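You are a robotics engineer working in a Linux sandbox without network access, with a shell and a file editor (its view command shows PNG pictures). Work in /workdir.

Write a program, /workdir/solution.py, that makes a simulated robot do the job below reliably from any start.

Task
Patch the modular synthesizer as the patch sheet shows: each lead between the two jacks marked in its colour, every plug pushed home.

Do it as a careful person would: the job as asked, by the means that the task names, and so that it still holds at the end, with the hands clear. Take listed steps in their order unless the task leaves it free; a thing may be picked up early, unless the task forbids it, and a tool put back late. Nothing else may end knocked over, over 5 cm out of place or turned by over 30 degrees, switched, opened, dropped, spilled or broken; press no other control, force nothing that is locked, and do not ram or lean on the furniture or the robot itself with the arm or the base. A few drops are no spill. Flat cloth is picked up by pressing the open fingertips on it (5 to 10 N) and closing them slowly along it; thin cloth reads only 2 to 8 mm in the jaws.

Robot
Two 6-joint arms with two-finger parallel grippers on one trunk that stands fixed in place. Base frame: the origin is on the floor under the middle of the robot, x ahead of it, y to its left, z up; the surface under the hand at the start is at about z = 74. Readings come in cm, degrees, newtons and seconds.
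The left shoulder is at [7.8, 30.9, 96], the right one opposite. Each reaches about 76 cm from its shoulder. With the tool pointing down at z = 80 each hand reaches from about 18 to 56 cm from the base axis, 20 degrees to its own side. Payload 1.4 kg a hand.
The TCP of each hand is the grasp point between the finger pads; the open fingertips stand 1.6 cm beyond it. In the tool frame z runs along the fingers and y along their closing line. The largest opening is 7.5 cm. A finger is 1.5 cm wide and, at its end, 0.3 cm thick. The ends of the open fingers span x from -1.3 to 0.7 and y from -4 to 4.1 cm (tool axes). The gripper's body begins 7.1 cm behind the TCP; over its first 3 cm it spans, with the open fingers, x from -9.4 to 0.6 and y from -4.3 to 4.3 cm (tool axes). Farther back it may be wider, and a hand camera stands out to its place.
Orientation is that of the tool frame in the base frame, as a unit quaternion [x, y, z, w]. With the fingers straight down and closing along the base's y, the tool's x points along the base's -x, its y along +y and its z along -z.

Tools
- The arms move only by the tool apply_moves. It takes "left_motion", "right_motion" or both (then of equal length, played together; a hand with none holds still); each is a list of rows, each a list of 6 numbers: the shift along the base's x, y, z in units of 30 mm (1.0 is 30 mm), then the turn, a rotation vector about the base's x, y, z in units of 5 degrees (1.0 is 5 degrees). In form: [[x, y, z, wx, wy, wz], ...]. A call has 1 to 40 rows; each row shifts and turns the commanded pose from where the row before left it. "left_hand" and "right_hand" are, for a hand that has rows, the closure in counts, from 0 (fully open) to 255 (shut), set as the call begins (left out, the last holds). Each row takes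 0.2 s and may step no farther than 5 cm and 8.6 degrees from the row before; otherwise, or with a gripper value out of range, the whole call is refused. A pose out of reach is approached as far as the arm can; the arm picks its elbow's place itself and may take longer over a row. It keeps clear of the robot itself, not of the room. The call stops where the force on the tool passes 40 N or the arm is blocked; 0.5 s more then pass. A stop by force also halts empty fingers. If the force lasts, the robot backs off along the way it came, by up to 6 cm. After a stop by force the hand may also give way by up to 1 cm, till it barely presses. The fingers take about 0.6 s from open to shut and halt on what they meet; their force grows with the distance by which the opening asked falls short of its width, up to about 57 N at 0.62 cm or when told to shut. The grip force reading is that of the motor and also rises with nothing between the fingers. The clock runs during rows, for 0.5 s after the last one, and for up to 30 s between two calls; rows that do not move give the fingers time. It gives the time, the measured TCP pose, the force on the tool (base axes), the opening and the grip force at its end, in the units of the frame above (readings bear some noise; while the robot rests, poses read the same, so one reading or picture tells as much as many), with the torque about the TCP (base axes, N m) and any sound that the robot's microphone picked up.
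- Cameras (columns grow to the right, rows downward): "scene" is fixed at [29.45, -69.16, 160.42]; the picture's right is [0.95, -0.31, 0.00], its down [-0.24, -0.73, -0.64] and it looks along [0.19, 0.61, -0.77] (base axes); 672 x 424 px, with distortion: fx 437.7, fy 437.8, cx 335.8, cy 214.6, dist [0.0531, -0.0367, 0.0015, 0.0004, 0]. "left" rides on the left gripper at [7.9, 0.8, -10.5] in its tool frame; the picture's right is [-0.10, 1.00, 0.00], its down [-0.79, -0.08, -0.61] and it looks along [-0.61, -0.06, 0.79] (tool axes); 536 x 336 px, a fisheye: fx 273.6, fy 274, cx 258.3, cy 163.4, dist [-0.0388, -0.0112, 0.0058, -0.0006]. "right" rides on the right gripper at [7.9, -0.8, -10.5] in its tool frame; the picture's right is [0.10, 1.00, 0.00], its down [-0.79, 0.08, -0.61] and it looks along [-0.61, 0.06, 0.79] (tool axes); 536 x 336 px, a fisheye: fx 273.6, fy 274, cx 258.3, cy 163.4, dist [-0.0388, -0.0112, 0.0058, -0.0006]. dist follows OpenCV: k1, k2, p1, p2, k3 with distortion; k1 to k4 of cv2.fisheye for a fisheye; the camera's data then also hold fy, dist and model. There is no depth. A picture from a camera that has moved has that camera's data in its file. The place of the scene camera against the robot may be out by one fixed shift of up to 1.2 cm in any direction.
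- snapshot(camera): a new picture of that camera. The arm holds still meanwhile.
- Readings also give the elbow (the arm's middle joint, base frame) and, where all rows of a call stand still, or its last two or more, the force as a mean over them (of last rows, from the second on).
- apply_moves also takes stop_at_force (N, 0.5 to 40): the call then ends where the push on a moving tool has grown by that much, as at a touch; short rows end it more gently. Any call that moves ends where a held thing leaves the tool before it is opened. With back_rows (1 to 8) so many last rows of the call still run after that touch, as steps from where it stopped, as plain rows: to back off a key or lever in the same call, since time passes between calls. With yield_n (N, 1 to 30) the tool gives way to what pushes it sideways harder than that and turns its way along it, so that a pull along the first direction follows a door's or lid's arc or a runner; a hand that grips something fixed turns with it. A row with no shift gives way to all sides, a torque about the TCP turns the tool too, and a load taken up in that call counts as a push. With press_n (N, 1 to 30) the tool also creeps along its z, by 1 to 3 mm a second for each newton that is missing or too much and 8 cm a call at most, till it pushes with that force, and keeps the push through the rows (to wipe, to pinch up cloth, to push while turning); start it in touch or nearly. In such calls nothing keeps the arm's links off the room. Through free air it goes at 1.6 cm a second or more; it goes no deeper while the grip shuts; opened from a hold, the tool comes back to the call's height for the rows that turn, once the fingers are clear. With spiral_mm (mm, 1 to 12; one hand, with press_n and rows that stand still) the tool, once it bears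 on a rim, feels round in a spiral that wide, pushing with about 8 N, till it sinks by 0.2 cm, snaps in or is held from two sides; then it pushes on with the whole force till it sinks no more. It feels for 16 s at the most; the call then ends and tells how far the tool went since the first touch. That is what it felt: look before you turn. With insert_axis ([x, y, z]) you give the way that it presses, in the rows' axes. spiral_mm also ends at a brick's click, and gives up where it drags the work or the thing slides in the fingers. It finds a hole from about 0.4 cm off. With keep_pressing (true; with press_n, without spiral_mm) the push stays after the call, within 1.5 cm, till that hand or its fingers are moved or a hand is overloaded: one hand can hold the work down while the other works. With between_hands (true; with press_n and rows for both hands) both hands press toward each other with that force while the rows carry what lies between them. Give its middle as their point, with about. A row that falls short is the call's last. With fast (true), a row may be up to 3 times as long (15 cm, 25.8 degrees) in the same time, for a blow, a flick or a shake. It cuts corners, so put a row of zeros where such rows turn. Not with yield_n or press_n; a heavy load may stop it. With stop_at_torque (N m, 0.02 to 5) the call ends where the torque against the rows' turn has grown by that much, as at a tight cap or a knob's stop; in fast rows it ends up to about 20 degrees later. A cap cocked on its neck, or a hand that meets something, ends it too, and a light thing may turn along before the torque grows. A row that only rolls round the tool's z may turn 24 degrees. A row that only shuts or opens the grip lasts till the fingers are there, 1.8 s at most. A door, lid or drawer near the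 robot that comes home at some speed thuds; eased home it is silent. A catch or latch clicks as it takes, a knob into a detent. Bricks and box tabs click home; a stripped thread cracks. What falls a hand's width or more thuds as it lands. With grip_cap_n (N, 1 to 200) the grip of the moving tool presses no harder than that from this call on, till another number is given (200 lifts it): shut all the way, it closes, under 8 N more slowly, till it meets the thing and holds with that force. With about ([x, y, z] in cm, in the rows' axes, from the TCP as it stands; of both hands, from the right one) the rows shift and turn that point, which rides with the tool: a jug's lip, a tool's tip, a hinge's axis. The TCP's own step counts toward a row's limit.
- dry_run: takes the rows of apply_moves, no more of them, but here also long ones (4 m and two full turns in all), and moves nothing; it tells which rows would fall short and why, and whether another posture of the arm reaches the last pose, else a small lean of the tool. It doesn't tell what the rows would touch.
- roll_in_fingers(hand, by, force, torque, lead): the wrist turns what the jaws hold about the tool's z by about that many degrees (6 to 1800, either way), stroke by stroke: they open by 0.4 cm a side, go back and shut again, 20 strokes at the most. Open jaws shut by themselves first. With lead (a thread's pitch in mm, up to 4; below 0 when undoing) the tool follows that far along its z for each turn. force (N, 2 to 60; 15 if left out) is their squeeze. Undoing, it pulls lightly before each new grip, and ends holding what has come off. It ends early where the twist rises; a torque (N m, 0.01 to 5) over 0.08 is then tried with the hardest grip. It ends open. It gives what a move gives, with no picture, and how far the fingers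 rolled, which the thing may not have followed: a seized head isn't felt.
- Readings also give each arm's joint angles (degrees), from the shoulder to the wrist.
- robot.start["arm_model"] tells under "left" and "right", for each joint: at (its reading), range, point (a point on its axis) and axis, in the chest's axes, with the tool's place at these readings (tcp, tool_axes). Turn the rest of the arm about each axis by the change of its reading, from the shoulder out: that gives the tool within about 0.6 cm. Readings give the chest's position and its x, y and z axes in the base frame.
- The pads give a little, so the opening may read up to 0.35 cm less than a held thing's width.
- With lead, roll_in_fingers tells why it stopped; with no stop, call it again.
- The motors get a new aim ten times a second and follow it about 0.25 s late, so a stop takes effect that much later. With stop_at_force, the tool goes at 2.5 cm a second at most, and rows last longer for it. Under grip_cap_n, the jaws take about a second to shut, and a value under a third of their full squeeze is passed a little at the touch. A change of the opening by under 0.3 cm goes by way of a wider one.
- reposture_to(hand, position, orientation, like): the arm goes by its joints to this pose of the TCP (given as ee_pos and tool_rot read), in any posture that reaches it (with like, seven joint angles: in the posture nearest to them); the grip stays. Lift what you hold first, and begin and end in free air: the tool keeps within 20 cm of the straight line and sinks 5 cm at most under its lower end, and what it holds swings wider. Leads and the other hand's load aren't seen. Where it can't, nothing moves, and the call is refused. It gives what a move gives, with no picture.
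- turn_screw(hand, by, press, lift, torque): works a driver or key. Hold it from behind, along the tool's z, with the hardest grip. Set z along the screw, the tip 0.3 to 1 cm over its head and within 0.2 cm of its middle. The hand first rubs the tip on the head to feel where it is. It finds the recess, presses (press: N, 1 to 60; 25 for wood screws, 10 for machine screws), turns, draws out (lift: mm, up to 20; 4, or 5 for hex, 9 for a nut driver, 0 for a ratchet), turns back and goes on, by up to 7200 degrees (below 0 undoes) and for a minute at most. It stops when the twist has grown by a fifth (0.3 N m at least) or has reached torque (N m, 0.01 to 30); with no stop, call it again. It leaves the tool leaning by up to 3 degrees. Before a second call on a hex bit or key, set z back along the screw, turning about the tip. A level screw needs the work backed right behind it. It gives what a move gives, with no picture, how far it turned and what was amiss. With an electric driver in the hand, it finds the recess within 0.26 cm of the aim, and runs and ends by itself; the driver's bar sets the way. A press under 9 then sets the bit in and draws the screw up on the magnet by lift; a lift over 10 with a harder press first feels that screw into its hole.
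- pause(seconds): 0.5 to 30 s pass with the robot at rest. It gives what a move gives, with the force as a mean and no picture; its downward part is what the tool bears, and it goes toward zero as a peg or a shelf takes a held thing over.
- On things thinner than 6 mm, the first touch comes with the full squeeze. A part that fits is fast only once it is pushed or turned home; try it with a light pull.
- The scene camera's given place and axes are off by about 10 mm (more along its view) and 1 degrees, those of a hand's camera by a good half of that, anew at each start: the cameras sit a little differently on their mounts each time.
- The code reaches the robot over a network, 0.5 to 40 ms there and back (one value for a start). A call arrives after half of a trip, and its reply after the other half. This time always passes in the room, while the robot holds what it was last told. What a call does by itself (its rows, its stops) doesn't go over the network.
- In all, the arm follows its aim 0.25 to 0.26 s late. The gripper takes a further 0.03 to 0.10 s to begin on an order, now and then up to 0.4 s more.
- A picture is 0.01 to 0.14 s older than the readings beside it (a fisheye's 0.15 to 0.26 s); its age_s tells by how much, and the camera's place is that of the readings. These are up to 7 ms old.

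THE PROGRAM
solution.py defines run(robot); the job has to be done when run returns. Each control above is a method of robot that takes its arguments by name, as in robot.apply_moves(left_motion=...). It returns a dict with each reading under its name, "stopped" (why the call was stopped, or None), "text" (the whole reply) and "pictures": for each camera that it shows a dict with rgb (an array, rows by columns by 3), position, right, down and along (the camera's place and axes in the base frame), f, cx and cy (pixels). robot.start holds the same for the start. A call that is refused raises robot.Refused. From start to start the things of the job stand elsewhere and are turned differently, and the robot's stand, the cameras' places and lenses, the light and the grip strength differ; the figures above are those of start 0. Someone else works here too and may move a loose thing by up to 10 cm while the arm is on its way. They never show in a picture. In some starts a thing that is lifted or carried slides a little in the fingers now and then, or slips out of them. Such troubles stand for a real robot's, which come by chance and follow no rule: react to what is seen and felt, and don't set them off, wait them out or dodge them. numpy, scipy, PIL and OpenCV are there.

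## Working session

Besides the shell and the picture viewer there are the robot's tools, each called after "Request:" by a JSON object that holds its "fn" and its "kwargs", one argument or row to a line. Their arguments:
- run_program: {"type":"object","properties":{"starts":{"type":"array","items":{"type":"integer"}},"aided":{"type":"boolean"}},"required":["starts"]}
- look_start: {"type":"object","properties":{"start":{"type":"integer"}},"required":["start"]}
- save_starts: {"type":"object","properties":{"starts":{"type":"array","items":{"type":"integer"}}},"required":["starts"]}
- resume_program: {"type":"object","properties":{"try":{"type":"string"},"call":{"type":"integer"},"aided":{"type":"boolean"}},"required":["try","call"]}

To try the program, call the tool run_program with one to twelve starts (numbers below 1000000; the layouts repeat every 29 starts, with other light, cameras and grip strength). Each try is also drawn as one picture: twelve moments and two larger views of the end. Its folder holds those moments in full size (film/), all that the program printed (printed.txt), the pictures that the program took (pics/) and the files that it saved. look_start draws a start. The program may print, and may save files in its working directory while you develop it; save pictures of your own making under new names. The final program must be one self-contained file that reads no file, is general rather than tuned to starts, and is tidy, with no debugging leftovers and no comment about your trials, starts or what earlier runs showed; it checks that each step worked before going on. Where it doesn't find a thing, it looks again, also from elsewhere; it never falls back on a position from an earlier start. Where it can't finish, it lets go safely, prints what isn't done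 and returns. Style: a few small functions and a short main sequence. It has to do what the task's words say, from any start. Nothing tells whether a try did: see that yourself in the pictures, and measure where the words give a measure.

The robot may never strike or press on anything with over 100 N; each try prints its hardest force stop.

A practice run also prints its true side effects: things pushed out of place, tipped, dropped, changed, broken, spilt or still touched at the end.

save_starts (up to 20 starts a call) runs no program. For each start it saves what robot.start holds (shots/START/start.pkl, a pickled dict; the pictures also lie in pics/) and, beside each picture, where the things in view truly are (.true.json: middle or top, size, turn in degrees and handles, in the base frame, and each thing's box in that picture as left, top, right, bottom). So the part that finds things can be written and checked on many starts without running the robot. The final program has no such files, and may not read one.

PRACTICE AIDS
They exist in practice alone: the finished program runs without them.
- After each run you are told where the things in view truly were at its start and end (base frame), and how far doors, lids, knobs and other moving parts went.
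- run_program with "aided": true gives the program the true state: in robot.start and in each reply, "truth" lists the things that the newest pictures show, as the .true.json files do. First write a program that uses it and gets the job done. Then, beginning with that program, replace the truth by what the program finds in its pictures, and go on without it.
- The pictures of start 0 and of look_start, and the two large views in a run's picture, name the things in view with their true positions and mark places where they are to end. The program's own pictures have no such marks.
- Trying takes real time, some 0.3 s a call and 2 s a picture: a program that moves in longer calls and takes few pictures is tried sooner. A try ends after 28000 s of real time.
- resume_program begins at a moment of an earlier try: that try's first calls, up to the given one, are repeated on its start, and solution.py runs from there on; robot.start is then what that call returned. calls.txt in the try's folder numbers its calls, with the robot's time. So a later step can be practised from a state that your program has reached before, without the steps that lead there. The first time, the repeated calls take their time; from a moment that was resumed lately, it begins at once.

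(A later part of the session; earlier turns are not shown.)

```bash
cd /workdir && cat src/1_geometry.py src/4_arm.py src/5_bench.py
```

```text
"""Patch a modular synthesizer as its patch sheet shows. Lengths are in cm, angles in degrees.

Poses are 4 x 4 frames. A board (the panel or the sheet) has x along its rows of jacks, y up its
slope and z out of its face. A plug has its origin in the middle of the barrel's rear face, x toward
the tip and z toward the hand.
"""
from collections import namedtuple
from contextlib import suppress
from itertools import product

import cv2
import numpy as np
from numpy.linalg import inv, norm
from scipy.ndimage import map_coordinates
from scipy.spatial.transform import Rotation

# The instrument
MODULE = 5.8
JACKS = np.array([((column - 5.5) * MODULE / 2, y, 0) for y, columns in
                  ((0, (0, 2, 3, 4, 6, 7, 10, 11)), (4.6, (0, 1, 2, 5, 6, 8, 9, 11))) for column in columns])
KNOBS = np.array([((module - 2.5) * MODULE, 11.9, 0) for module in range(6)])
SCREWS = np.array([(x + side, y, 0) for x in KNOBS[:, 0] for side in (-2, 2) for y in (-2, 16.8)])
PANEL_SLOPE, PANEL_HEIGHT, CASE_HALF_WIDTH = 35, 80.0, 18.8
SHEET_SLOPE, SHEET_HEIGHT, SHEET_SCALE = 60, 83.5, np.array([1.12, 0.97, 1])
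TABLE, MAT, MAT_EDGE = 74.0, 74.9, 21

# The leads: a plug's radius, how far its boot, coloured barrel and tip reach along it, how deep the tip goes in,
# and how far a loop stands out from its jacks
RADIUS, BOOT, BARREL, TIP, HOME, LOOP = 0.7, -1.2, 3.05, 6.6, 3.1, 24
HUES = {"red": (3, 11), "orange": (24, 10), "yellow": (52, 15),
        "green": (122, 32), "blue": (221, 22), "purple": (288, 28)}

# The arms: which readings are real joints, by how much friction makes each trail its aim, and N m per radian
JOINTS = [0, 1, 3, 4, 5, 6]
DRAG = np.array([0.3, 1.15, 0.85, 0.65, 0.55, 0.6])
STIFFNESS = np.array([80, 80, 80, 15, 12, 10])
STRAIGHTEST_ELBOW = 24  # an arm stretched further follows its rows badly

# The plate that the arms stand on
PLATE_EDGE, PLATE_TOP = 16, 86


class Trouble(Exception):
    """A step did not work."""


class Stopped(Trouble):
    """An arm did not get to the end of its move."""


class Lost(Trouble):
    """A plug is nowhere to be seen."""


class Hopeless(Exception):
    """The job cannot go on."""


# ---------------------------------------------------------------- frames

def frame(rotation, origin=(0, 0, 0)):
    pose = np.eye(4)
    pose[:3, :3], pose[:3, 3] = rotation, origin
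    return pose


def shift(x, y, z):
    return frame(np.eye(3), (x, y, z))


def turn(x, y, z):
    """The frame turned by a rotation vector."""
    return frame(cv2.Rodrigues(np.radians([x, y, z]))[0])


def rotation_vector(pose):
    return Rotation.from_matrix(pose[:3, :3]).as_rotvec(degrees=True)


def apply(pose, points):
    return np.asarray(points, float) @ pose[:3, :3].T + pose[:3, 3]


def tool_at(point, pitch, yaw=0):
    """The tool at a point, its fingers leaning forward from straight down by the pitch."""
    return shift(*point) @ turn(0, 0, yaw) @ turn(0, 180 - pitch, 0)


def board_at(point, slope, yaw):
    return shift(*point) @ turn(0, 0, yaw - 90) @ turn(slope, 0, 0)


def at_height(pose, z):
    return shift(0, 0, z - pose[2, 3]) @ pose


def distance(pose, other):
    return norm((pose - other)[:3, 3])


def heading(direction):
    return np.degrees(np.arctan2(direction[1], direction[0]))


def ramp(value, start, end):
    return np.clip((value - start) / (end - start), 0, 1)


def nudge(change):
    """The frame for three shifts and three turns."""
    return shift(*change[:3]) @ turn(*change[3:])


def difference(pose, expected):
    """The three shifts and three turns that lead from an expected pose to a pose."""
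    between = inv(expected) @ pose
    return np.r_[between[:3, 3], rotation_vector(between)]


def straight(start, end, count):
    """Poses in even steps from one pose to another."""
    return [start @ nudge(step / count * difference(end, start)) for step in range(1, count + 1)]


def spread(*deviations):
    """The covariance of quantities with these standard deviations."""
    return np.diag(np.square(deviations))


def linearise(function, at):
    value = function(at)
    return value, np.transpose([(function(at + step) - value) * 1000 for step in np.eye(len(at)) / 1000])


def adjust(pose, misfit, expected, doubt):
    """Make a pose's misfit least, heedless of outliers, given where it is expected and with what covariance.

    Gives the pose and its covariance.
    """
    for _ in range(5):
        miss, slope = linearise(lambda change: misfit(pose @ nudge(change)), np.zeros(6))
        weighted = slope.T / (1 + miss ** 2)
        covariance = inv(weighted @ slope + inv(doubt))
        pose = pose @ nudge(-covariance @ (weighted @ miss + inv(doubt) @ difference(pose, expected)))
    return pose, covariance


# ---------------------------------------------------------------- the arms

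class Arm:
    """One arm, steered by its joints so that their friction can be allowed for.

    Its errors are an offset of each joint's reading and a shift of its base. The sight of the panel tells them.
    """

    def __init__(self, robot, side):
        self.robot, self.side, start = robot, side, robot.start
        model, chest = start["arm_model"][side], frame(np.transpose(start["chest axes"]), start["chest position"])
        self.zero, self.limits, points, axes = (np.array(model[key], float)[JOINTS] for key in ("at", "range", "point", "axis"))
        self.points, self.axes = apply(chest, points), axes / norm(axes, axis=1, keepdims=True) @ chest[:3, :3].T
        self.home = chest @ frame(Rotation.from_matrix(np.transpose(model["tool_axes"])).as_matrix(), model["tcp"])
        self.limits[2, 0] = STRAIGHTEST_ELBOW
        self.outward = 1 if side == "left" else -1
        self.errors, self.doubt = np.zeros(9), spread(2, 1.5, 1.5, 2.5, 3.5, 2.5, 1.5, 1.5, 0.6)
        self.read(start)
        self.aim, self.drag, self.bias = self.joints, DRAG, np.zeros(6)
        self.snapped, self.stopped, self.picked_at = False, False, None
        self.pictures = [start["pictures"][side]]
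        axes = Rotation.from_matrix(np.transpose([self.pictures[0][key] for key in ("right", "down", "along")]))
        self.mount = inv(self.pose) @ frame(axes.as_matrix(), self.pictures[0]["position"])

    @property
    def pose(self):
        return self.chain(self.joints, self.errors)[0]

    def read(self, reply):
        self.joints, self.width = np.array(reply[self.side + "_joint angles"], float)[JOINTS], reply[self.side + "_width"]
        force = np.array(reply[self.side + "_wrist_force"])
        self.shaking = norm(force - reply.get(self.side + "_mean force", force)) > 3.5
        self.force = force  #DBG

    def chain(self, joints, errors=np.zeros(9)):
        """The tool's pose, and the joints' axes and a point on each, at these readings."""
        link, axes, points = shift(*errors[6:]), [], []
        for axis, point, angle in zip(self.axes, self.points, np.radians(joints + errors[:6] - self.zero)):
            axes.append(link[:3, :3] @ axis)
            points.append(apply(link, point))
            rotation = cv2.Rodrigues(axis * angle)[0]
            link = link @ frame(rotation, point - rotation @ point)
        return link @ self.home, np.array(axes), np.array(points)

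    def correct(self, pose, doubt):
        """Learn the errors from where the tool is seen to be (a Kalman filter). False if that is not credible."""
        errors, prior = self.errors, self.doubt + spread(*[0.12] * 6, 0.02, 0.02, 0.02)
        for _ in range(3):
            miss, slope = linearise(lambda errors: difference(self.chain(self.joints, errors)[0], pose), errors)
            miss = miss + slope @ (self.errors - errors)
            trust = inv(slope @ prior @ slope.T + doubt + spread(0.1, 0.1, 0.1, 0.3, 0.3, 0.3))
            errors = self.errors - prior @ slope.T @ trust @ miss
        dbg("  errors", self.side, errors, "miss", miss, "chi", miss @ trust @ miss)  #DBG
        if miss @ trust @ miss > 60:
            return False
        self.errors, self.doubt = errors, prior - prior @ slope.T @ trust @ slope @ prior
        return True

    def solve(self, pose, margin=1.5):
        """The joint readings that come nearest to a pose."""
        joints = np.array([heading(pose[:3, 3] - self.points[0]) * self.axes[0, 2], 30, 70, 40, 90, 0])
        for _ in range(30):
            tool, axes, points = self.chain(joints, self.errors)
            miss = np.r_[pose[:3, 3] - tool[:3, 3], 20 * np.radians(rotation_vector(pose @ inv(tool)))]
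            if norm(miss) < 0.003:
                break
            jacobian = np.c_[np.cross(axes, tool[:3, 3] - points), 20 * axes].T
            step = np.degrees(np.linalg.solve(jacobian.T @ jacobian + np.eye(6), jacobian.T @ miss))
            joints = self.within(joints + step * min(1, 25 / np.abs(step).max()), margin)
        return joints

    def within(self, joints, margin=0.5):
        return np.clip(joints, self.limits[:, 0] + margin, self.limits[:, 1] - margin)

    def reaches(self, *poses, margin=5):
        return all(norm(difference(self.chain(self.solve(pose, margin), self.errors)[0], pose)) < 0.05 for pose in poses)

    def rows(self, start, end, pace):
        """Rows that turn the joints evenly from one aim to another, by at most the pace (cm) each."""
        count = 1
        while True:
            poses = [self.chain(joints)[0] for joints in np.linspace(start, end, count + 1)]
            rows = np.array([np.r_[(after - before)[:3, 3] / 3, rotation_vector(after @ inv(before)) / 5]
                             for before, after in zip(poses, poses[1:])])
            excess = max(norm(rows[:, :3], axis=1).max(), norm(rows[:, 3:], axis=1).max()) * 3 / pace
            if excess <= 1:
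                return rows.tolist()
            count = int(np.ceil(count * excess))

    def send(self, rows, aim, opening=None):
        """Play rows that end at an aim, and let the arm come to rest."""
        hand = {} if opening is None else {self.side + "_hand": int(np.clip(round(255 - opening * 34.2), 0, 255))}
        rows = rows + [[0] * 6] * 2
        for first in range(0, len(rows), 40):
            reply = self.robot.apply_moves(**{self.side + "_motion": rows[first:first + 40]}, **hand)
            self.read(reply)
            self.snapped = (self.snapped or "snap" in reply["text"]) and "heard: pop" not in reply["text"]
            if reply["stopped"] or "out of reach" in reply["text"]:
                self.aim, self.stopped = self.joints, True
                raise Stopped(f"the {self.side} arm stopped short")
        self.aim = aim

    def aim_at(self, *aims, pace=1.5):
        aims = [self.aim, *map(self.within, aims)]
        self.send([row for start, end in zip(aims, aims[1:]) for row in self.rows(start, end, pace)], aims[-1])

    def renew_aim(self):
        """Give the aim outright, since a stop leaves it only roughly known. For free air."""
        pose, self.stopped = self.chain(self.aim)[0], False
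        self.read(self.robot.reposture_to(hand=self.side, position=pose[:3, 3].tolist(),
                                          orientation=Rotation.from_matrix(pose[:3, :3]).as_quat().tolist()))

    def move(self, *poses, pace=3.5, opening=None, touch=None):
        """Go through the poses, aiming each joint beyond its goal by as much as it will trail.

        A move that may end in a touch goes its last leg at that pace. The others teach how much the joints trail.
        """
        rows, aim, goal = [], self.aim, self.joints
        for pose in poses:
            start, goal = goal, self.solve(pose)
            way = np.sign(goal - start) * (np.abs(goal - start) > 0.06)
            lag = np.where(way == 0, aim - start, self.bias + way * self.drag)
            if np.abs(start + lag - aim).max() > 0.2:
                rows, aim = rows + self.rows(aim, self.within(start + lag), 4.5), self.within(start + lag)
            rows, aim = rows + self.rows(aim, self.within(goal + lag), pose is poses[-1] and touch or pace), self.within(goal + lag)
        self.send(rows, aim, opening)
        if not touch:
            if distance(self.pose, self.chain(goal, self.errors)[0]) > 4:
                raise Stopped(f"the {self.side} arm is held up")
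            surprise = np.clip(goal - self.joints, -0.5, 0.5) * (np.abs(goal - start) > 0.3) / max(pace - 1.5, 1)
            self.bias, self.drag = self.bias + 0.2 * surprise, self.drag + 0.1 * way * surprise
        dbg("  move", self.side, len(rows), self.pose[:3, 3], "err", (self.pose - poses[-1])[:3, 3], rotation_vector(self.pose @ inv(poses[-1])), "dq", goal - start, "qerr", self.joints - goal, "F", self.force, "w", self.width, step=(self.side, pace, goal - start, aim - self.joints, self.joints - goal, touch))  #DBG

    def trim(self, point, line):
        """Bring a point of the tool onto the x axis of a frame by two wrist joints, which do not stick as the others do."""
        for _ in range(5):
            tool, axes, points = self.chain(self.joints, self.errors)
            miss = apply(inv(line) @ tool, point)[1:]
            dbg("  trim", miss, (self.aim - self.joints)[3:5])  #DBG
            if norm(miss) < 0.08:
                return
            step = np.zeros(6)
            step[3:5] = -np.degrees(np.linalg.solve((np.cross(axes, apply(tool, point) - points)[3:5] @ line[:3, 1:3]).T, miss))
            slack = np.maximum(0.6 * self.drag - np.sign(step) * (self.aim - self.joints - self.bias), 0)
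            self.aim_at(self.aim + (np.abs(step) > 0.1) * (np.clip(step, -3, 3) + np.sign(step) * slack))

    def spring(self, joints, point, force):
        """By how much the joints give when the tool bears a force at a point."""
        _, axes, points = self.chain(joints, self.errors)
        return np.degrees(np.cross(axes, (point - points) / 100) @ force / STIFFNESS)

    def press(self, pose, point, force):
        """Aim as far beyond a pose as makes a force at a point."""
        goal = self.solve(pose)
        self.aim_at(goal + self.bias + self.drag * np.clip(2 * (goal - self.joints), -1, 1) + self.spring(goal, point, force))

    def grip(self, opening):
        self.send([[0] * 6] * 2, self.aim, opening)

    def holds_plug(self, by_barrel=True):
        return (1.0 if by_barrel else 0.2) < self.width < 1.6

    def snapshot(self):
        for _ in range(3):
            if self.shaking:
                self.read(self.robot.pause(seconds=1))
        return self.robot.snapshot(camera=self.side)["pictures"][self.side]


# ---------------------------------------------------------------- the bench

def hand_points(opening):
    """Points on the hull of the hand and its camera (tool axes)."""
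    corners = [(0.7, 1.6), (-0.4, 1.6), (-1.8, 0), (-4, -2.2), (-6, -3.7), (-9.4, -4.5), (-9.4, -18), (0.7, -18), (0.7, -7), (0.7, 1.6)]
    x, z = np.vstack([np.linspace(start, end, 8) for start, end in zip(corners, corners[1:])]).T
    y = np.where(z < -4.4, 4.3, opening / 2 + np.interp(z, [-4, -2, 0, 1.6], [1.97, 1.1, 0.52, 0.3]))
    camera = list(product((7, 10), (-2.5, 2.5), (-13, -10)))
    return np.vstack([np.c_[x, side * y, z] for side in (-1, -0.5, 0, 0.5, 1)] + [camera])


class Bench:
    """The two arms and the synthesizer between them. Only one arm is over the table's middle at a time."""

    def __init__(self, robot):
        self.left, self.right = self.arms = Arm(robot, "left"), Arm(robot, "right")
        self.busy, self.failed, self.panel, self.level = self.right, None, None, None
        self.places, self.tried, self.plugged, self.home, self.troubles = {}, [], {}, [], 0

    def park(self, arm):
        arm.move(tool_at((25, 52 * arm.outward, 100), 5, 25 * arm.outward), pace=4.5)

    def take(self, arm):
        if arm is not self.busy:
            self.park(self.busy)
        self.busy = arm
        return arm

    def set_panel(self, seen, tcp):
        """Fix where the panel stands, from how it looks from a hand whose place is read better than its tilt."""
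        level = seen @ inv(board_at((0, 0, 0), PANEL_SLOPE, 0))
        turned = turn(0, 0, heading(level[:, 0]))
        x, y, _ = tcp - apply(turned @ inv(level), tcp)
        self.level = shift(x, y, 0) @ turned
        self.panel = self.level @ board_at((0, 0, PANEL_HEIGHT), PANEL_SLOPE, 0)
        dbg("panel", self.panel[:3, 3], heading(self.level[:, 0]), panel=self.panel)  #DBG

    def locate(self, arm, view, search):
        """Correct an arm and its view by the panel, if that is seen. The view's panel is where it then seems to be.

        The modules look much alike, so a search also tries the panel one module to either side.
        """
        count, seen, doubt = (0, None, None) if self.panel is None else PANEL.fit(view, self.panel, 3 if search else 1.5)
        enough = 18 - len(self.plugged) // 2 if search else 10
        if search and count < enough:
            count, seen, doubt = PANEL.search(view)
        if search:
            count, seen, doubt = PANEL.best_fit(view, [seen @ shift(x, 0, 0) for x in (0, -MODULE, MODULE)], 1)
        dbg("  marks", count)  #DBG
        view.panel = self.panel
        if count < enough:
            return False
        if self.panel is None:
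            self.set_panel(seen, arm.pose[:3, 3])
        hand = inv(seen) @ arm.pose
        _, slope = linearise(lambda change: difference(inv(nudge(change)) @ hand, hand), np.zeros(6))
        if not arm.correct(self.panel @ hand, slope @ doubt @ slope.T):
            if not search or count < enough + 4:
                return False
            self.set_panel(seen, arm.pose[:3, 3])
        view.pose, view.panel = arm.pose @ arm.mount, arm.pose @ inv(hand)
        return True

    def look(self, arm, search=False):
        view = View(arm.snapshot(), arm.pose @ arm.mount)
        view.located = self.locate(arm, view, search)
        return view

    def look_at(self, ahead, aside):
        """Look down at a place on the table, given from the middle of the panel's lower row, with a hand that can."""
        for pitch, arm in product((10, 15, 20, 25, 30), (self.busy, *self.arms)):
            pose = tool_at(apply(self.level, (ahead - 23 * np.tan(np.radians(pitch + 18)), aside, 99)), pitch)
            if arm.reaches(pose):
                self.take(arm).move(pose, opening=7.5)
                return self.look(arm, search=True)
        return None

    def clearance(self, tool, opening, plugs=True):
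        """How far the hand is from the robot's own base plate, the case, its knobs and (if asked) the plugs in its panel."""
        points = apply(tool, hand_points(opening))
        (x, y, z), ahead = apply(inv(self.panel), points).T, apply(inv(self.level), points)[:, 0]
        boxes = [(points[:, 0] - PLATE_EDGE - 0.5, points[:, 2] - PLATE_TOP - 1),
                 (np.abs(x) - CASE_HALF_WIDTH, z - 0.3, -3 - ahead, ahead - 18),
                 (np.abs(x) - 16, z - 1.6, -z, np.abs(y - 11.9) - 1.3)]
        if plugs and self.plugged:
            taken = JACKS[list(self.plugged), 0]
            boxes.append((taken.min() - 2 - x, x - taken.max() - 2, np.abs(x) - 17, z - 5, -z, np.abs(y - 2.3) - 3.3))
        return min(np.max(box, axis=0).min() for box in boxes)

    def off_loops(self, tool):
        """How far the hand's camera, which would hook them, is from the loops of the leads that are in at both ends."""
        ahead, aside, z = apply(inv(self.level) @ tool, (8.5, 0, -11.3))
        loops = [JACKS[jacks] for jacks in map(self.jacks_with, HUES) if len(jacks) == 2]
        return min((max(abs(aside + x.mean()) - np.ptp(x) / 2 - 2.7, z - 90 - y.max() / 2, ahead - 3, y.min() - LOOP - ahead)
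                    for x, y, _ in map(np.transpose, loops)), default=np.inf)

    def jacks_with(self, colour):
        return [jack for jack, plug in self.plugged.items() if plug == colour]

    def aside(self, pose):
        """How far to the left of the panel's middle something is."""
        return apply(inv(self.level), pose[:3, 3])[1]


def survey(bench, arm):
    """Find the camera's true place on a hand, and the panel from there."""
    middle = 12 if bench.panel is None else bench.panel[1, 3]
    for x, aside, pitch in ((28, 0, 10), (22, 14, 5), (33, 4, 15), (20, 6, 5), (30, 26, 10), (26, 36, 10)):
        y = arm.outward * (max(arm.outward * middle, -2) + aside)
        bench.take(arm).move(tool_at((x, y, 99), pitch), opening=7.5)
        arm.pictures.append(arm.snapshot())
        mount = fit_mount(arm.pictures, arm.mount)
        if mount is not None:
            arm.mount = mount
            if bench.locate(arm, View(arm.pictures[-1], arm.pose @ mount), search=True):
                return
    raise Hopeless(f"the {arm.side} hand does not find the panel")


def read_patch(bench):
    """Read the sheet that stands behind the synthesizer."""
    arm = bench.take(bench.left)
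    for ahead, aside, pitch in ((7, 3, 48), (5, 10, 52), (10, 14, 55), (8, -6, 55), (3, 20, 42), (12, 6, 42)):
        pose = tool_at(apply(bench.level, (ahead, aside, 107)), pitch)
        if arm.reaches(pose):
            arm.move(pose)
            patch = read_sheet(View(arm.snapshot(), arm.pose @ arm.mount))
            if patch:
                return patch
    raise Hopeless("the patch sheet cannot be read")


def find_leads(bench):
    """Note where the plugs of each colour lie on the mats beside the synthesizer."""
    views = [bench.look_at(9, 32 * side) for side in (-1, 1)]
    for view in views: dbg("lookout", "all", bench.busy.side, 0, v=view)  #DBG
    for colour in HUES:
        spots = [spot for view in views if view for spot in spot_plugs(view, colour, bench.panel) if spot[0] > SURE]
        if spots:
            bench.places[colour] = pair_of(bench, spots)
    dbg("places", {colour: [apply(inv(bench.level), plug[:3, 3])[:2].round().tolist() for plug in plugs] for colour, plugs in bench.places.items()})  #DBG


def pair_of(bench, spots):
    """The best of some spotted plugs, with any beside it. The inner one comes first."""
    _, best = max(spots, key=lambda spot: spot[0])
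    return sorted((plug for _, plug in spots if distance(plug, best) < 6), key=lambda plug: abs(bench.aside(plug)))
```

```bash
cd /workdir && cat src/6_fetch.py; cat t98.py t97.py
```

```text
# ---------------------------------------------------------------- fetching a plug

def grasp_pose(pitch):
    """The tool on a lying plug, with the fingertips just on the ground beside it."""
    reach = 1.6 * np.cos(np.radians(pitch)) + 0.7 * np.sin(np.radians(abs(pitch)))
    return tool_at(((34 - pitch) / 40, 0, reach - RADIUS - 0.1), pitch)


PICK_PITCH, WIDE, LOOSE, CAGE = 48, 3.2, 2.4, 1.8
CARRY_GRASP, PUSH_GRASP = shift(0.95, 0, 0.2) @ grasp_pose(PICK_PITCH), shift(0.9, 0, 0.1) @ grasp_pose(66)


def approach(pitch, roll, yaw=0, along=0, back=0):
    """The poses by which the hand comes down on a lying plug (plug axes): two to look from, and two to land by.

    A hand that takes the plug askew swings round from even more askew.
    """
    grasp, swing = shift(0, 0, abs(roll) / 60) @ grasp_pose(pitch), 30 * np.sin(np.radians(yaw))
    poses = tool_at((-pitch / 8, 0, 10), 0.63 * pitch), tool_at((-back, 0, 5.5), 0.83 * pitch), shift(0, 0, 1.8) @ grasp, grasp
    return [shift(along + 1.25, 0, 0) @ turn(roll, 0, 0) @ turn(0, 0, yaw + more * swing) @ shift(-1, 0, 0) @ pose
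            for pose, more in zip(poses, (2, 1, 0, 0))]


def socket(panel, jack, roll):
    """The frame at the mouth of a jack, its x pointing in."""
    return panel @ shift(*JACKS[jack]) @ turn(0, 0, 90) @ turn(0, 90, 0) @ turn(roll, 0, 0)


def seated(mouth, depth, lean=0):
    """The pose of a plug whose tip is so deep in a jack."""
    return mouth @ shift(depth, 0, 0) @ turn(0, -lean, 0) @ shift(-TIP, 0, 0)


def find_plug(bench, colour):
    """Look for a loose plug of a colour, first where its lead lay. Gives the view and the plug's pose."""
    places, found = bench.places.get(colour, []), []
    side = np.sign(bench.aside(places[0])) if places else 1
    for ahead, aside in ((9, 32), (0, 24), (-6, 0), (8, 46), (-10, 20), (0, -26), (12, -36)):
        view = bench.look_at(ahead, aside * side)
        spots = [(score, plug) for score, plug in (spot_plugs(view, colour, bench.panel) if view else [])
                 if score > LIKELY and sum(distance(plug, place) < 2.5 for place in bench.tried) < 3]
        dbg("lookout", colour, bench.busy.side, len(spots), v=view)  #DBG
        if any(score > SURE for score, _ in spots):
            found = [(1, view, pair_of(bench, [spot for spot in spots if spot[0] > SURE])[0])]
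            break
        found += [(score, view, plug) for score, plug in spots]
    if not found:
        raise Lost(f"no loose {colour} plug is to be seen")
    _, view, plug = max(found, key=lambda spot: spot[0])
    bench.tried.append(plug)
    return view, plug


def can_pick(bench, arm, plug, poses, opening, margin):
    """Whether an arm can go through an approach with a margin. A margin below zero lets it pass among the loops."""
    tools = [plug @ pose for pose in poses]
    return (all(bench.clearance(tool, opening) > margin and (margin < 0 or bench.off_loops(tool) > margin) for tool in tools)
            and arm.reaches(tools[-1]) and arm.reaches(*tools[:2], margin=2))


def roll_at(bench, arm, jack):
    """The roll about a jack's axis with which an arm can put a plug in, leaning it a little; None if there is none."""
    for roll, lean in sorted(product(range(0, -61 * arm.outward, -5 * arm.outward), (-2, 1, 4)), key=lambda pair: abs(pair[0]) + 5 * pair[1]):
        mouth = socket(bench.panel, jack, roll)
        if arm.reaches(*(seated(mouth, depth, lean) @ CARRY_GRASP for depth in (-1, 1)), seated(mouth, HOME) @ PUSH_GRASP):
            return roll
    return None


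def plan(bench, plug, routes, margin=0.3, yaws=np.arange(-30, 31, 7.5)):
    """The route (arm, jack, roll) that suits a plug as it lies, and the approach and opening to pick it up with; or None."""
    ways, options = sorted((2 * abs(roll) + abs(yaw), roll, yaw) for roll in range(-10, 11, 5) for yaw in yaws), []
    for arm in {arm for arm, _, _ in routes}:
        back = 2 * ramp(norm(plug[:2, 3] - arm.points[0, :2]), 30, 40)
        for cost, roll, yaw in ways:
            way = approach(PICK_PITCH, roll, yaw, min(abs(yaw) / 50, 0.3), back), WIDE + abs(yaw) / 30
            if can_pick(bench, arm, plug, *way, margin):
                stretch = max(70 - arm.solve(plug @ way[0][-1])[2], 0)
                cost += 2 * stretch + 4 * (arm is not bench.busy) + 50 * (arm is bench.failed)
                options += [(cost + abs(route[2]) + 8 * distance(plug, socket(bench.panel, route[1], 0)), route, *way)
                            for route in routes if route[0] is arm]
                _WAY[id(way[0])] = (roll, round(yaw))  #DBG
                break
    dbg("plan", apply(inv(bench.level), plug[:3, 3]), heading(plug[:, 0]), [(round(cost), arm.side, int(jack), roll, _WAY[id(poses)]) for cost, (arm, jack, roll), poses, _ in options])  #DBG
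    return min(options, key=lambda option: option[0])[1:] if options else None


def free_side(view, plug):
    """1 or -1 if another lead lies against one flank of a plug, so that a finger has to come down between them; else 0."""
    leads, flank = np.max([view.tint(colour) for colour in HUES], axis=0), np.mgrid[0.3:2.4:0.3, 1.3:2:0.2, :1].reshape(3, -1).T
    left, right = (sample(leads, view.project(apply(plug, flank * (1, side, 1)))).mean() > 0.45 for side in (1, -1))
    dbg("flanks", *(sample(leads, view.project(apply(plug, flank * (1, side, 1)))).mean() for side in (1, -1)))  #DBG
    return 0 if off_mat(plug) else int(right) - int(left)


def pick(bench, arm, colour, plug, poses, opening):
    """Come down on a plug by sight and grasp it."""
    arm.move(at_height(plug @ poses[0], 99), plug @ poses[0], opening=opening)
    doubt = spread(0.3, 1, 0.4, 0.5, 3, 8)
    for reach, onward, touch in ((2, poses[1:2], None), (1, poses[2:], 0.5)):
        view = bench.look(arm)
        plug, doubt, share, _ = fit_lying(view, colour, plug, doubt + spread(0.1, 0.1, 0.1, 0.3, 0.5, 0.5), reach)
        dbg("plug", share, plug[:3, 3], difference(plug, lying(plug))[3:], heading(plug[:, 0]), v=view, plug=plug, tool=arm.pose, colour=colour)  #DBG
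        if share < 0.55:
            raise Trouble(f"the {colour} plug is not where it was")
        landing = lying(plug) @ shift(0, free_side(view, plug) * min(opening / 2 - 0.8, 0.8), 0)
        arm.move(*(landing @ pose for pose in onward), pace=2, touch=touch)
    grasp_plug(arm, colour, lying(plug) @ poses[-1])


def grasp_plug(arm, colour, tool):
    """Narrow the fingers about a plug, settle them on the ground, and shut them."""
    for below in (0.3, 0.9, 1.4):
        arm.move(shift(0, 0, -below) @ tool, opening=CAGE, touch=0.5)
        if (arm.pose - tool)[2, 3] < 0.25:
            break
    arm.picked_at = arm.pose
    arm.grip(0)
    if not arm.holds_plug(by_barrel=False):
        raise Trouble(f"the fingers missed the {colour} plug")


def lay_down(arm, tool):
    """Carry the held plug to a pose of the tool on the ground, and let it go between the fingers."""
    lifted = at_height(arm.pose, max(arm.pose[2, 3], tool[2, 3] + min(2 + distance(tool, arm.pose) / 2, 20)))
    arm.move(*straight(arm.pose, lifted, 3), at_height(tool, lifted[2, 3]), shift(0, 0, 1.5) @ tool, tool, pace=2, touch=0.5)
    arm.grip(CAGE)


def free_spots(bench, view, colour, plug):
    """Places on a plug's mat to lay it, best first: near, clear of other leads, new, and with its stiff lead little turned or stretched."""
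    others = np.max([view.tint(other) for other in HUES if other != colour], axis=0)
    footprint = np.mgrid[-6:7:0.5, -2.5:2.6:0.5, :1].reshape(3, -1).T
    side, skew = bench.aside(bench.places.get(colour, [plug])[0]), heading((inv(bench.level) @ plug)[:, 0])
    places = [place for places in bench.places.values() for place in places if bench.aside(place) * side > 0]
    spots = [shift(*place[:3, 3]) @ frame(bench.level[:3, :3]) @ shift(-back, 0, 0) @ turn(0, 0, share * skew)
             for place, back, share in product(places, (1, 4, 8, 11), (1, 0.5, 0))]
    return sorted(spots, key=lambda spot: distance(spot, plug) + abs(difference(spot, plug)[5]) / 6
                  + 3 * sum(max(distance(spot, socket(bench.panel, jack, 0)) - 28, 0) for jack in bench.jacks_with(colour))
                  + 200 * sample(others, view.project(apply(spot, footprint))).mean()
                  + 6 * sum(distance(spot, place) < 4 for place in bench.tried[:-1]))


def awkward_grasp(bench, plug, spot, arms):
    """The plainest way to take a plug from above and lay it on a spot: arm, approach, opening, and the tool that lays it.

    Off the mats a finger may find no room beside the plug, so there, as after a vain try, its lead is taken if it can be.
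    """
    on_plug = [LOOSE], (0, 1, 1.9, 4), arms, (0, 180), (0, 10, -10, 20, -20, 30, -30)
    by_plug = [*product([0.3], *on_plug, (20, 0, -15)), *product([-0.2], *on_plug, (-15, 0, 20))]
    by_lead = [*product([0.7], [WIDE], (-3, -4.5, -6, -7.5), arms, [0], (0, 10, -10), (15, 25, 35))]
    lead_first = (off_mat(plug) + sum(distance(plug, place) < 2.5 for place in bench.tried[:-1])) % 2
    for margin, opening, along, arm, yaw, roll, pitch in by_lead + by_plug if lead_first else by_plug + by_lead:
        poses = [shift(0, 0, 0.45 * (along < 0)) @ pose for pose in approach(pitch, roll, yaw, along)]
        if can_pick(bench, arm, plug, poses, opening, margin):
            for twist in (0, 35, -35, 70, -70):
                place = spot @ turn(0, 0, twist) @ shift(max(-along, 0), 0, 0)
                if can_pick(bench, arm, place, poses[-1:], opening, 0.3):
                    dbg("relay", arm.side, "margin", margin, "along", along, "yaw", yaw, "roll", roll, "pitch", pitch, "twist", twist, spot[:3, 3], heading(spot[:, 0]))  #DBG
                    return arm, poses, opening, place @ poses[-1]
    raise Trouble("no hand gets at a plug")


def lay_better(bench, view, colour, plug, routes):
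    """Move an awkward plug to where it can be fetched. Gives its route if it is then in the hand.

    Its lead would pull it back, so the fingers stay about it while they turn to their new grasp.
    """
    for spot in free_spots(bench, view, colour, plug):
        choice = plan(bench, spot, routes, margin=1.5, yaws=[0])
        if choice:
            break
    else:
        raise Trouble(f"there is no place to fetch the {colour} plug from")
    route, (*_, regrasp), _ = choice
    arm, poses, opening, laid = awkward_grasp(bench, plug, spot, sorted(bench.arms, key=lambda arm: arm is not route[0]))
    pick(bench, bench.take(arm), colour, plug, poses, opening)
    by_barrel = arm.holds_plug()
    lay_down(arm, laid)
    view = bench.look(arm)
    fits = [fit_plug(view, colour, spot @ turn(0, 0, skew), spread(1, 0.5, 0.1, 0.5, 1, 20), 1.5, arm) for skew in range(-32, 33, 8)]
    plug, _, share, _ = max(fits, key=lambda fit: fit.closeness)
    tool = spot @ shift(*apply(inv(spot) @ plug, (0.7, 0, 0))[:2] - (0.7, 0), 0) @ regrasp
    dbg("laid", share, difference(plug, spot), v=view, tool=arm.pose, plug=plug, colour=colour, width=arm.width)  #DBG
    if share < 0.6 or not by_barrel or arm is not route[0] or abs(difference(tool, laid)[5]) > 30:
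        arm.grip(WIDE)
        back_off(arm)
        return None
    arm.move(*straight(laid, tool, 4), pace=1, touch=1)
    grasp_plug(arm, colour, tool)
    return route


def fetch(bench, colour, routes):
    """Get a plug into a hand that can put it in a jack. Gives its route, or None if it has only been moved."""
    view, plug = find_plug(bench, colour)
    choice = plan(bench, plug, routes)
    if choice is None:
        return lay_better(bench, view, colour, plug, routes)
    route, poses, opening = choice
    pick(bench, bench.take(route[0]), colour, plug, poses, opening)
    return route


def back_off(arm):
    """Draw a hand back into free air, and steady its aim there."""
    away = shift(-3.4, 0, 4.9) @ arm.pose
    arm.move(away, at_height(away, max(away[2, 3], 95)), pace=2, touch=2.5)
    arm.renew_aim()
"""overhanging loops: far corners before twist, after twist, at end"""
import pickle,sys,re,glob,numpy as np
for d in sorted(sum((glob.glob(g) for g in sys.argv[1:]),[])):
    L=open(d+'/dbg.txt').read()
    if '] twist ' not in L: continue
    log=pickle.load(open(d+'/log.pkl','rb')); tr=[(n,k) for t,n,k in log if t=='truth']
    if not tr: continue
    def at(c,n,after):
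        for m,k in ([x for x in tr if x[0]>=n] if after else [x for x in tr if x[0]<=n][::-1]):
            for t in k:
                if t['name']==c+' patch lead':
                    P=sorted(t['corners'])[:2]; return 'x%.1f z%.1f/%.1f'%(P[0][0],*sorted(p[2] for p in P))
        return '-'
    homes=[(int(m[1]),m[2]) for m in re.finditer(r'\[(\d+)\] HOME (\w+)',L)]
    tw={}
    for m in re.finditer(r'\[(\d+)\] twist \w+ \[.*\] ([\d.]+)',L):
        n=int(m[1]); c=[c for k,c in homes if k<=n][-1]; tw[c]=(n,float(m[2]))
    for c in sys.argv[0] and ('yellow','purple','blue','red','orange','green'):
        hs=[k for k,cc in homes if cc==c]
        if len(hs)<2: continue
        n,a=tw.get(c,(hs[-1],0)); end=at(c,1e9,False)
        if end!='-' and float(end.split()[0][1:])<17.5: print(d[5:],'%-6s'%c,'%3.0f'%a,'|',at(c,n,False),'|',at(c,n+8+a/10,True),'|',end)
"""t97.py run colour : truth trace of a lead's box, with events"""
import pickle,sys,re,numpy as np
d=sys.argv[1]; log=pickle.load(open(d+'/log.pkl','rb'))
ev=[(int(m[1]),m[2][:60]) for m in re.finditer(r'\[(\d+)\] ((?:HOME|twist |TROUBLE).*)',re.sub(r'\[np.float.*\]','',open(d+'/dbg.txt').read()))]
out=list(ev); last={}
for t,n,k in log:
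    if t=='truth':
        for th in (k if isinstance(k,list) else sum(k.values(),[])):
            nm=th.get('name') or th.get('what')
            for c in sys.argv[2:]:
                if nm==c+' patch lead':
                    m=np.array(th['centre']); s={a:b for a,b in th.items() if a not in ('name','centre','box','camera')}
                    if c not in last or np.abs(m-last[c]).max()>0.35: out.append((n,'    %s %s size %s'%(c,m,s))); last[c]=m
for n,s in sorted(out): print(n,s)
```

```bash
cd /workdir && python3 t98.py 'runs/040*' 'runs/033*' 'runs/032*' 'runs/030*' 2>&1 | head -80; grep -h wiggle runs/040*/dbg.txt | awk '{print $4}' | sort -n | awk '{a[NR]=$1} END{print NR, a[1], a[int(NR/2)], a[int(NR*.9)], a[NR-3],a[NR-2],a[NR-1], a[NR]}'; grep -H TROUBLE runs/040*/dbg.txt
```

```text
030_start23 yellow  97 | x17.5 z85.4/85.4 | x17.5 z86.5/87.4 | x17.4 z86.5/87.4
030_start23 purple 107 | x16.6 z85.8/86.5 | x16.9 z88.8/90.3 | x16.7 z88.1/89.2
030_start24 yellow 111 | x16.0 z85.8/86.3 | x16.0 z88.1/89.2 | x15.9 z87.2/88.5
032_start205 yellow 177 | x9.4 z85.9/85.9 | x10.1 z89.2/90.8 | x9.8 z88.0/89.7
032_start205 purple 187 | x8.9 z85.9/86.3 | x10.1 z91.4/92.4 | x9.6 z89.8/91.3
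032_start205 blue    57 | x16.5 z90.0/90.0 | x17.1 z91.5/91.5 | x16.6 z89.2/89.3
032_start205 red     96 | x13.4 z87.4/88.3 | x13.4 z88.3/89.9 | x13.3 z87.9/89.4
032_start205 orange 119 | x11.9 z86.5/87.4 | x11.9 z89.1/90.4 | x11.9 z88.7/90.1
032_start205 green  110 | x12.8 z89.2/89.7 | x13.8 z90.3/92.5 | x13.8 z90.3/92.5
032_start24 yellow 111 | x16.0 z85.8/86.4 | x16.0 z88.5/89.7 | x15.9 z87.4/88.5
032_start24 purple 113 | x15.8 z85.8/86.1 | x15.9 z87.2/88.5 | x15.9 z87.0/88.2
033_start234 yellow 178 | x9.5 z85.9/85.9 | x10.1 z89.4/90.8 | x9.9 z88.5/90.1
033_start234 purple 188 | x8.6 z86.0/86.5 | x9.9 z90.8/91.9 | x9.7 z90.1/91.2
033_start234 blue    58 | x16.6 z90.8/90.8 | x17.4 z92.4/92.4 | x16.8 z90.2/90.4
033_start234 red     97 | x13.4 z88.5/89.2 | x13.4 z89.7/91.1 | x13.5 z89.1/90.6
033_start234 orange 119 | x11.9 z86.6/87.4 | x11.9 z89.1/90.1 | x11.9 z89.0/90.0
033_start234 green  111 | x12.9 z89.3/89.9 | x13.8 z89.7/91.5 | x13.8 z89.7/91.5
033_start235 yellow 149 | x12.7 z85.9/86.4 | x13.3 z90.0/91.3 | x13.2 z89.3/90.6
033_start235 purple 138 | x13.7 z85.9/86.6 | x14.4 z88.7/90.1 | x14.3 z88.3/89.8
033_start235 red     87 | x15.4 z87.1/88.1 | x15.3 z87.5/89.0 | x15.3 z87.1/88.5
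033_start235 green   77 | x16.2 z89.5/90.0 | x16.1 z90.5/91.9 | x16.1 z90.5/91.9
033_start238 yellow 155 | x12.2 z85.9/86.2 | x12.7 z89.4/90.7 | x12.5 z88.5/89.8
033_start238 purple 161 | x11.4 z85.9/86.4 | x12.0 z89.4/91.1 | x11.8 z88.7/90.5
033_start238 red     78 | x16.3 z87.6/88.5 | x16.2 z88.8/90.2 | x16.3 z88.3/89.7
033_start238 orange  90 | x14.5 z85.9/86.8 | x14.5 z87.5/89.1 | x14.5 z87.4/89.0
033_start238 green   87 | x15.3 z89.1/89.9 | x15.2 z90.0/91.6 | x15.2 z90.0/91.6
040_start308 yellow 121 | x15.2 z85.9/85.9 | x15.2 z86.6/87.7 | x15.1 z86.3/87.4
040_start308 purple 120 | x15.6 z87.0/87.8 | x16.3 z89.6/91.3 | x16.0 z88.2/89.9
040_start321 yellow 178 | x9.5 z85.9/86.4 | x10.5 z90.9/91.5 | x10.2 z89.7/90.8
040_start321 purple 188 | x8.7 z86.2/86.8 | x9.8 z91.0/91.0 | x9.4 z89.5/90.0
040_start321 blue    58 | x17.3 z91.7/91.9 | x17.6 z91.8/92.1 | x17.4 z91.5/91.8
040_start321 red     96 | x13.5 z88.8/89.6 | x13.5 z90.3/91.8 | x13.6 z90.1/91.6
040_start321 orange 120 | x11.9 z87.0/87.9 | x12.2 z89.4/90.9 | x11.9 z89.5/90.5
040_start321 green  111 | x12.4 z87.7/88.7 | x12.8 z92.0/93.5 | x12.8 z92.0/93.5
040_start325 yellow 156 | x12.2 z85.8/86.1 | x12.7 z89.6/90.9 | x12.6 z89.1/90.4
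040_start325 purple 161 | x11.3 z85.8/85.9 | x11.7 z87.0/88.6 | x11.5 z86.6/88.0
040_start325 red     79 | x16.3 z87.8/88.7 | x16.3 z88.5/90.0 | x16.3 z88.0/89.5
040_start325 orange  90 | x14.4 z86.4/87.1 | x14.5 z87.9/89.4 | x14.5 z87.9/89.3
040_start325 green   88 | x15.4 z89.7/90.0 | x15.3 z90.3/91.9 | x15.3 z90.3/91.9
040_start343 yellow 111 | x16.0 z85.8/86.7 | x16.1 z88.4/89.7 | x15.9 z87.4/88.6
040_start343 purple 113 | x15.9 z86.6/87.3 | x16.3 z89.3/90.7 | x16.2 z88.1/89.7
132 0.08 0.56 0.66 0.70 0.70 0.71 0.74
runs/040_start315/dbg.txt:[212] TROUBLE the blue plug and its jack are not in sight
runs/040_start321/dbg.txt:[480] TROUBLE the hand cannot bring a plug to its jack
```

```bash
cd /workdir && ls runs/040_start325 runs/040_start325/film; grep -n "twist" runs/040_start325/dbg.txt | cut -c1-260; grep -n "twist" runs/040_start308/dbg.txt | cut -c1-260; grep -n "twist" runs/033_start238/dbg.txt | cut -c1-260
```

```text
runs/040_start325:
calls.txt
dbg.txt
film
film.png
log.pkl
pics
printed.txt
rec.pkl
solution.py

runs/040_start325/film:
00_0s.png
01_39s.png
02_74s.png
03_118s.png
04_175s.png
05_250s.png
06_322s.png
07_449s.png
08_614s.png
09_763s.png
10_898s.png
11_1010s.png
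157:[78] twist left [np.float64(10.0), np.float64(-0.0), np.float64(-10.0), np.float64(-20.0), np.float64(-30.0), np.float64(-40.0), np.float64(-50.0)] 156.02
160:[81]   twisted 1.28 [ 0.1   0.05 -0.04 -0.21  0.07  0.46] [ 3.7 -0.2  0.2]
163:[87]   twisted 1.29 [-0.01  0.04 -0.05 -0.08 -0.34  0.42] [4.3 0.1 0.2]
166:[93]   twisted 1.30 [ 0.    0.02  0.03 -0.67 -0.25  0.68] [ 4.2 -1.5  0.1]
270:[177] twist left [np.float64(-10.0), np.float64(0.0), np.float64(10.0), np.float64(20.0), np.float64(30.0), np.float64(40.0), np.float64(50.0)] 160.79
273:[180]   twisted 1.29 [ 0.16  0.   -0.04  0.31  0.23 -0.34] [-0.1  0.6  5.4]
276:[186]   twisted 1.30 [ 0.02 -0.01  0.04  0.02  0.21 -0.16] [ 1.1 -0.1  4.3]
279:[192]   twisted 1.30 [-0.04 -0.03  0.03  0.45  0.23 -0.6 ] [-4.5  4.  -0.5]
478:[328] twist left [np.float64(20.0), np.float64(10.0), np.float64(-0.0), np.float64(-10.0), np.float64(-20.0)] 79.46
481:[331]   twisted 1.32 [-0.01 -0.05 -0.04 -0.06  0.32  0.31] [-5.4 -3.2 -0.5]
484:[337]   twisted 1.30 [-0.06 -0.02  0.04 -0.16  0.32  0.11] [-5.6 -4.   0.1]
589:[407] twist left [np.float64(-10.0), np.float64(0.0), np.float64(10.0), np.float64(20.0), np.float64(30.0), np.float64(40.0), np.float64(50.0)] 90.18
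592:[410]   twisted 1.33 [ 0.05 -0.03 -0.06  0.11  0.05  0.05] [ 0.1 -0.7  4.7]
595:[416]   twisted 1.28 [ 0.16 -0.03  0.04  0.44  0.43 -0.37] [-5.4  5.  -0.1]
673:[453] relay left margin 0.30 along 0 yaw 0 roll 0 pitch 0 twist 0 [36.16 53.1  75.6 ] -2.36
725:[494] twist left [np.float64(20.0), np.float64(10.0), np.float64(-0.0), np.float64(-10.0), np.float64(-20.0)] 87.97
728:[497]   twisted 1.32 [-0.06 -0.02  0.07  0.11  0.09  0.2 ] [ 7.2 -1.  -0.3]
731:[503]   twisted 1.29 [ 0.18 -0.04  0.17 -0.12  0.37  0.35] [ 5.4 -0.8 -1.1]
154:[80] twist left [np.float64(10.0), np.float64(-0.0), np.float64(-10.0), np.float64(-20.0), np.float64(-30.0), np.float64(-40.0), np.float64(-50.0)] 121.39
157:[83]   twisted 1.29 [ 0.12 -0.05 -0.02 -0.23  0.24  0.47] [ 4.8 -3.1 -0.9]
160:[89]   twisted 1.30 [ 0.02 -0.06  0.   -0.07 -0.15  0.52] [ 5.3 -2.4 -1.1]
257:[160] twist left [np.float64(-10.0), np.float64(0.0), np.float64(10.0), np.float64(20.0), np.float64(30.0), np.float64(40.0), np.float64(50.0)] 120.49
260:[163]   twisted 1.25 [-0.06  0.12 -0.14  0.13 -0.12 -0.73] [-4.1  6.9 -1.4]
263:[169]   twisted 1.31 [ 0.25  0.06 -0.04  0.25  0.61 -0.18] [-4.4  7.8 -0.4]
159:[85] twist left [np.float64(10.0), np.float64(-0.0), np.float64(-10.0), np.float64(-20.0), np.float64(-30.0), np.float64(-40.0), np.float64(-50.0)] 154.94
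162:[88]   twisted 1.29 [ 0.09 -0.01  0.04  0.1  -0.28  0.59] [ 5.3 -1.3 -1.9]
165:[94]   twisted 1.31 [ 0.02 -0.08 -0.08 -0.09  0.11  0.52] [ 4.6  0.1 -0.1]
168:[100]   twisted 1.28 [ 0.06  0.01  0.07 -0.02 -0.05  0.61] [ 5.7 -2.1 -1.7]
264:[163] twist left [np.float64(-10.0), np.float64(0.0), np.float64(10.0), np.float64(20.0), np.float64(30.0), np.float64(40.0), np.float64(50.0)] 160.51
267:[166]   twisted 1.26 [-0.25 -0.02 -0.15  0.45 -0.63 -0.72] [ 0.7 -0.1  3.1]
270:[172]   twisted 1.29 [ 0.02 -0.04 -0.08  0.43 -0.21 -0.74] [0.6 0.2 3. ]
273:[178]   twisted 1.32 [ 0.03 -0.06 -0.05  0.56  0.27 -0.6 ] [-2.6  3.3  1.4]
337:[214] relay left margin 0.30 along 0 yaw 0 roll 0 pitch 0 twist 0 [34.04 -3.03 75.6 ] -37.05
478:[309] twist left [np.float64(20.0), np.float64(10.0), np.float64(-0.0), np.float64(-10.0), np.float64(-20.0)] 77.69
481:[312]   twisted 1.33 [ 0.02  0.1   0.02  0.2  -0.05  0.31] [-5.7 -3.1 -0.2]
484:[318]   twisted 1.29 [0.07 0.07 0.02 0.13 0.07 0.29] [-6.  -3.7  0.7]
586:[385] twist left [np.float64(-10.0), np.float64(0.0), np.float64(10.0), np.float64(20.0), np.float64(30.0), np.float64(40.0), np.float64(50.0)] 90.22
589:[388]   twisted 1.30 [-0.07 -0.05 -0.15  0.14 -0.31 -0.65] [ 0.9 -0.1  4.5]
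592:[394]   twisted 1.31 [ 0.09 -0.06  0.13  0.48  0.04 -0.48] [-5.8  4.6 -0.2]
668:[426] relay left margin 0.30 along 0 yaw 0 roll 0 pitch 0 twist 0 [36.44 53.04 75.6 ] -2.75
735:[473] twist left [np.float64(20.0), np.float64(10.0), np.float64(-0.0), np.float64(-10.0), np.float64(-20.0)] 87.11
738:[476]   twisted 1.29 [ 0.01 -0.07  0.01  0.19  0.05  0.54] [ 4.7 -2.   0.3]
741:[482]   twisted 1.27 [ 0.18 -0.06  0.14  0.03  0.03  0.54] [ 7.  -0.9 -1.3]
```

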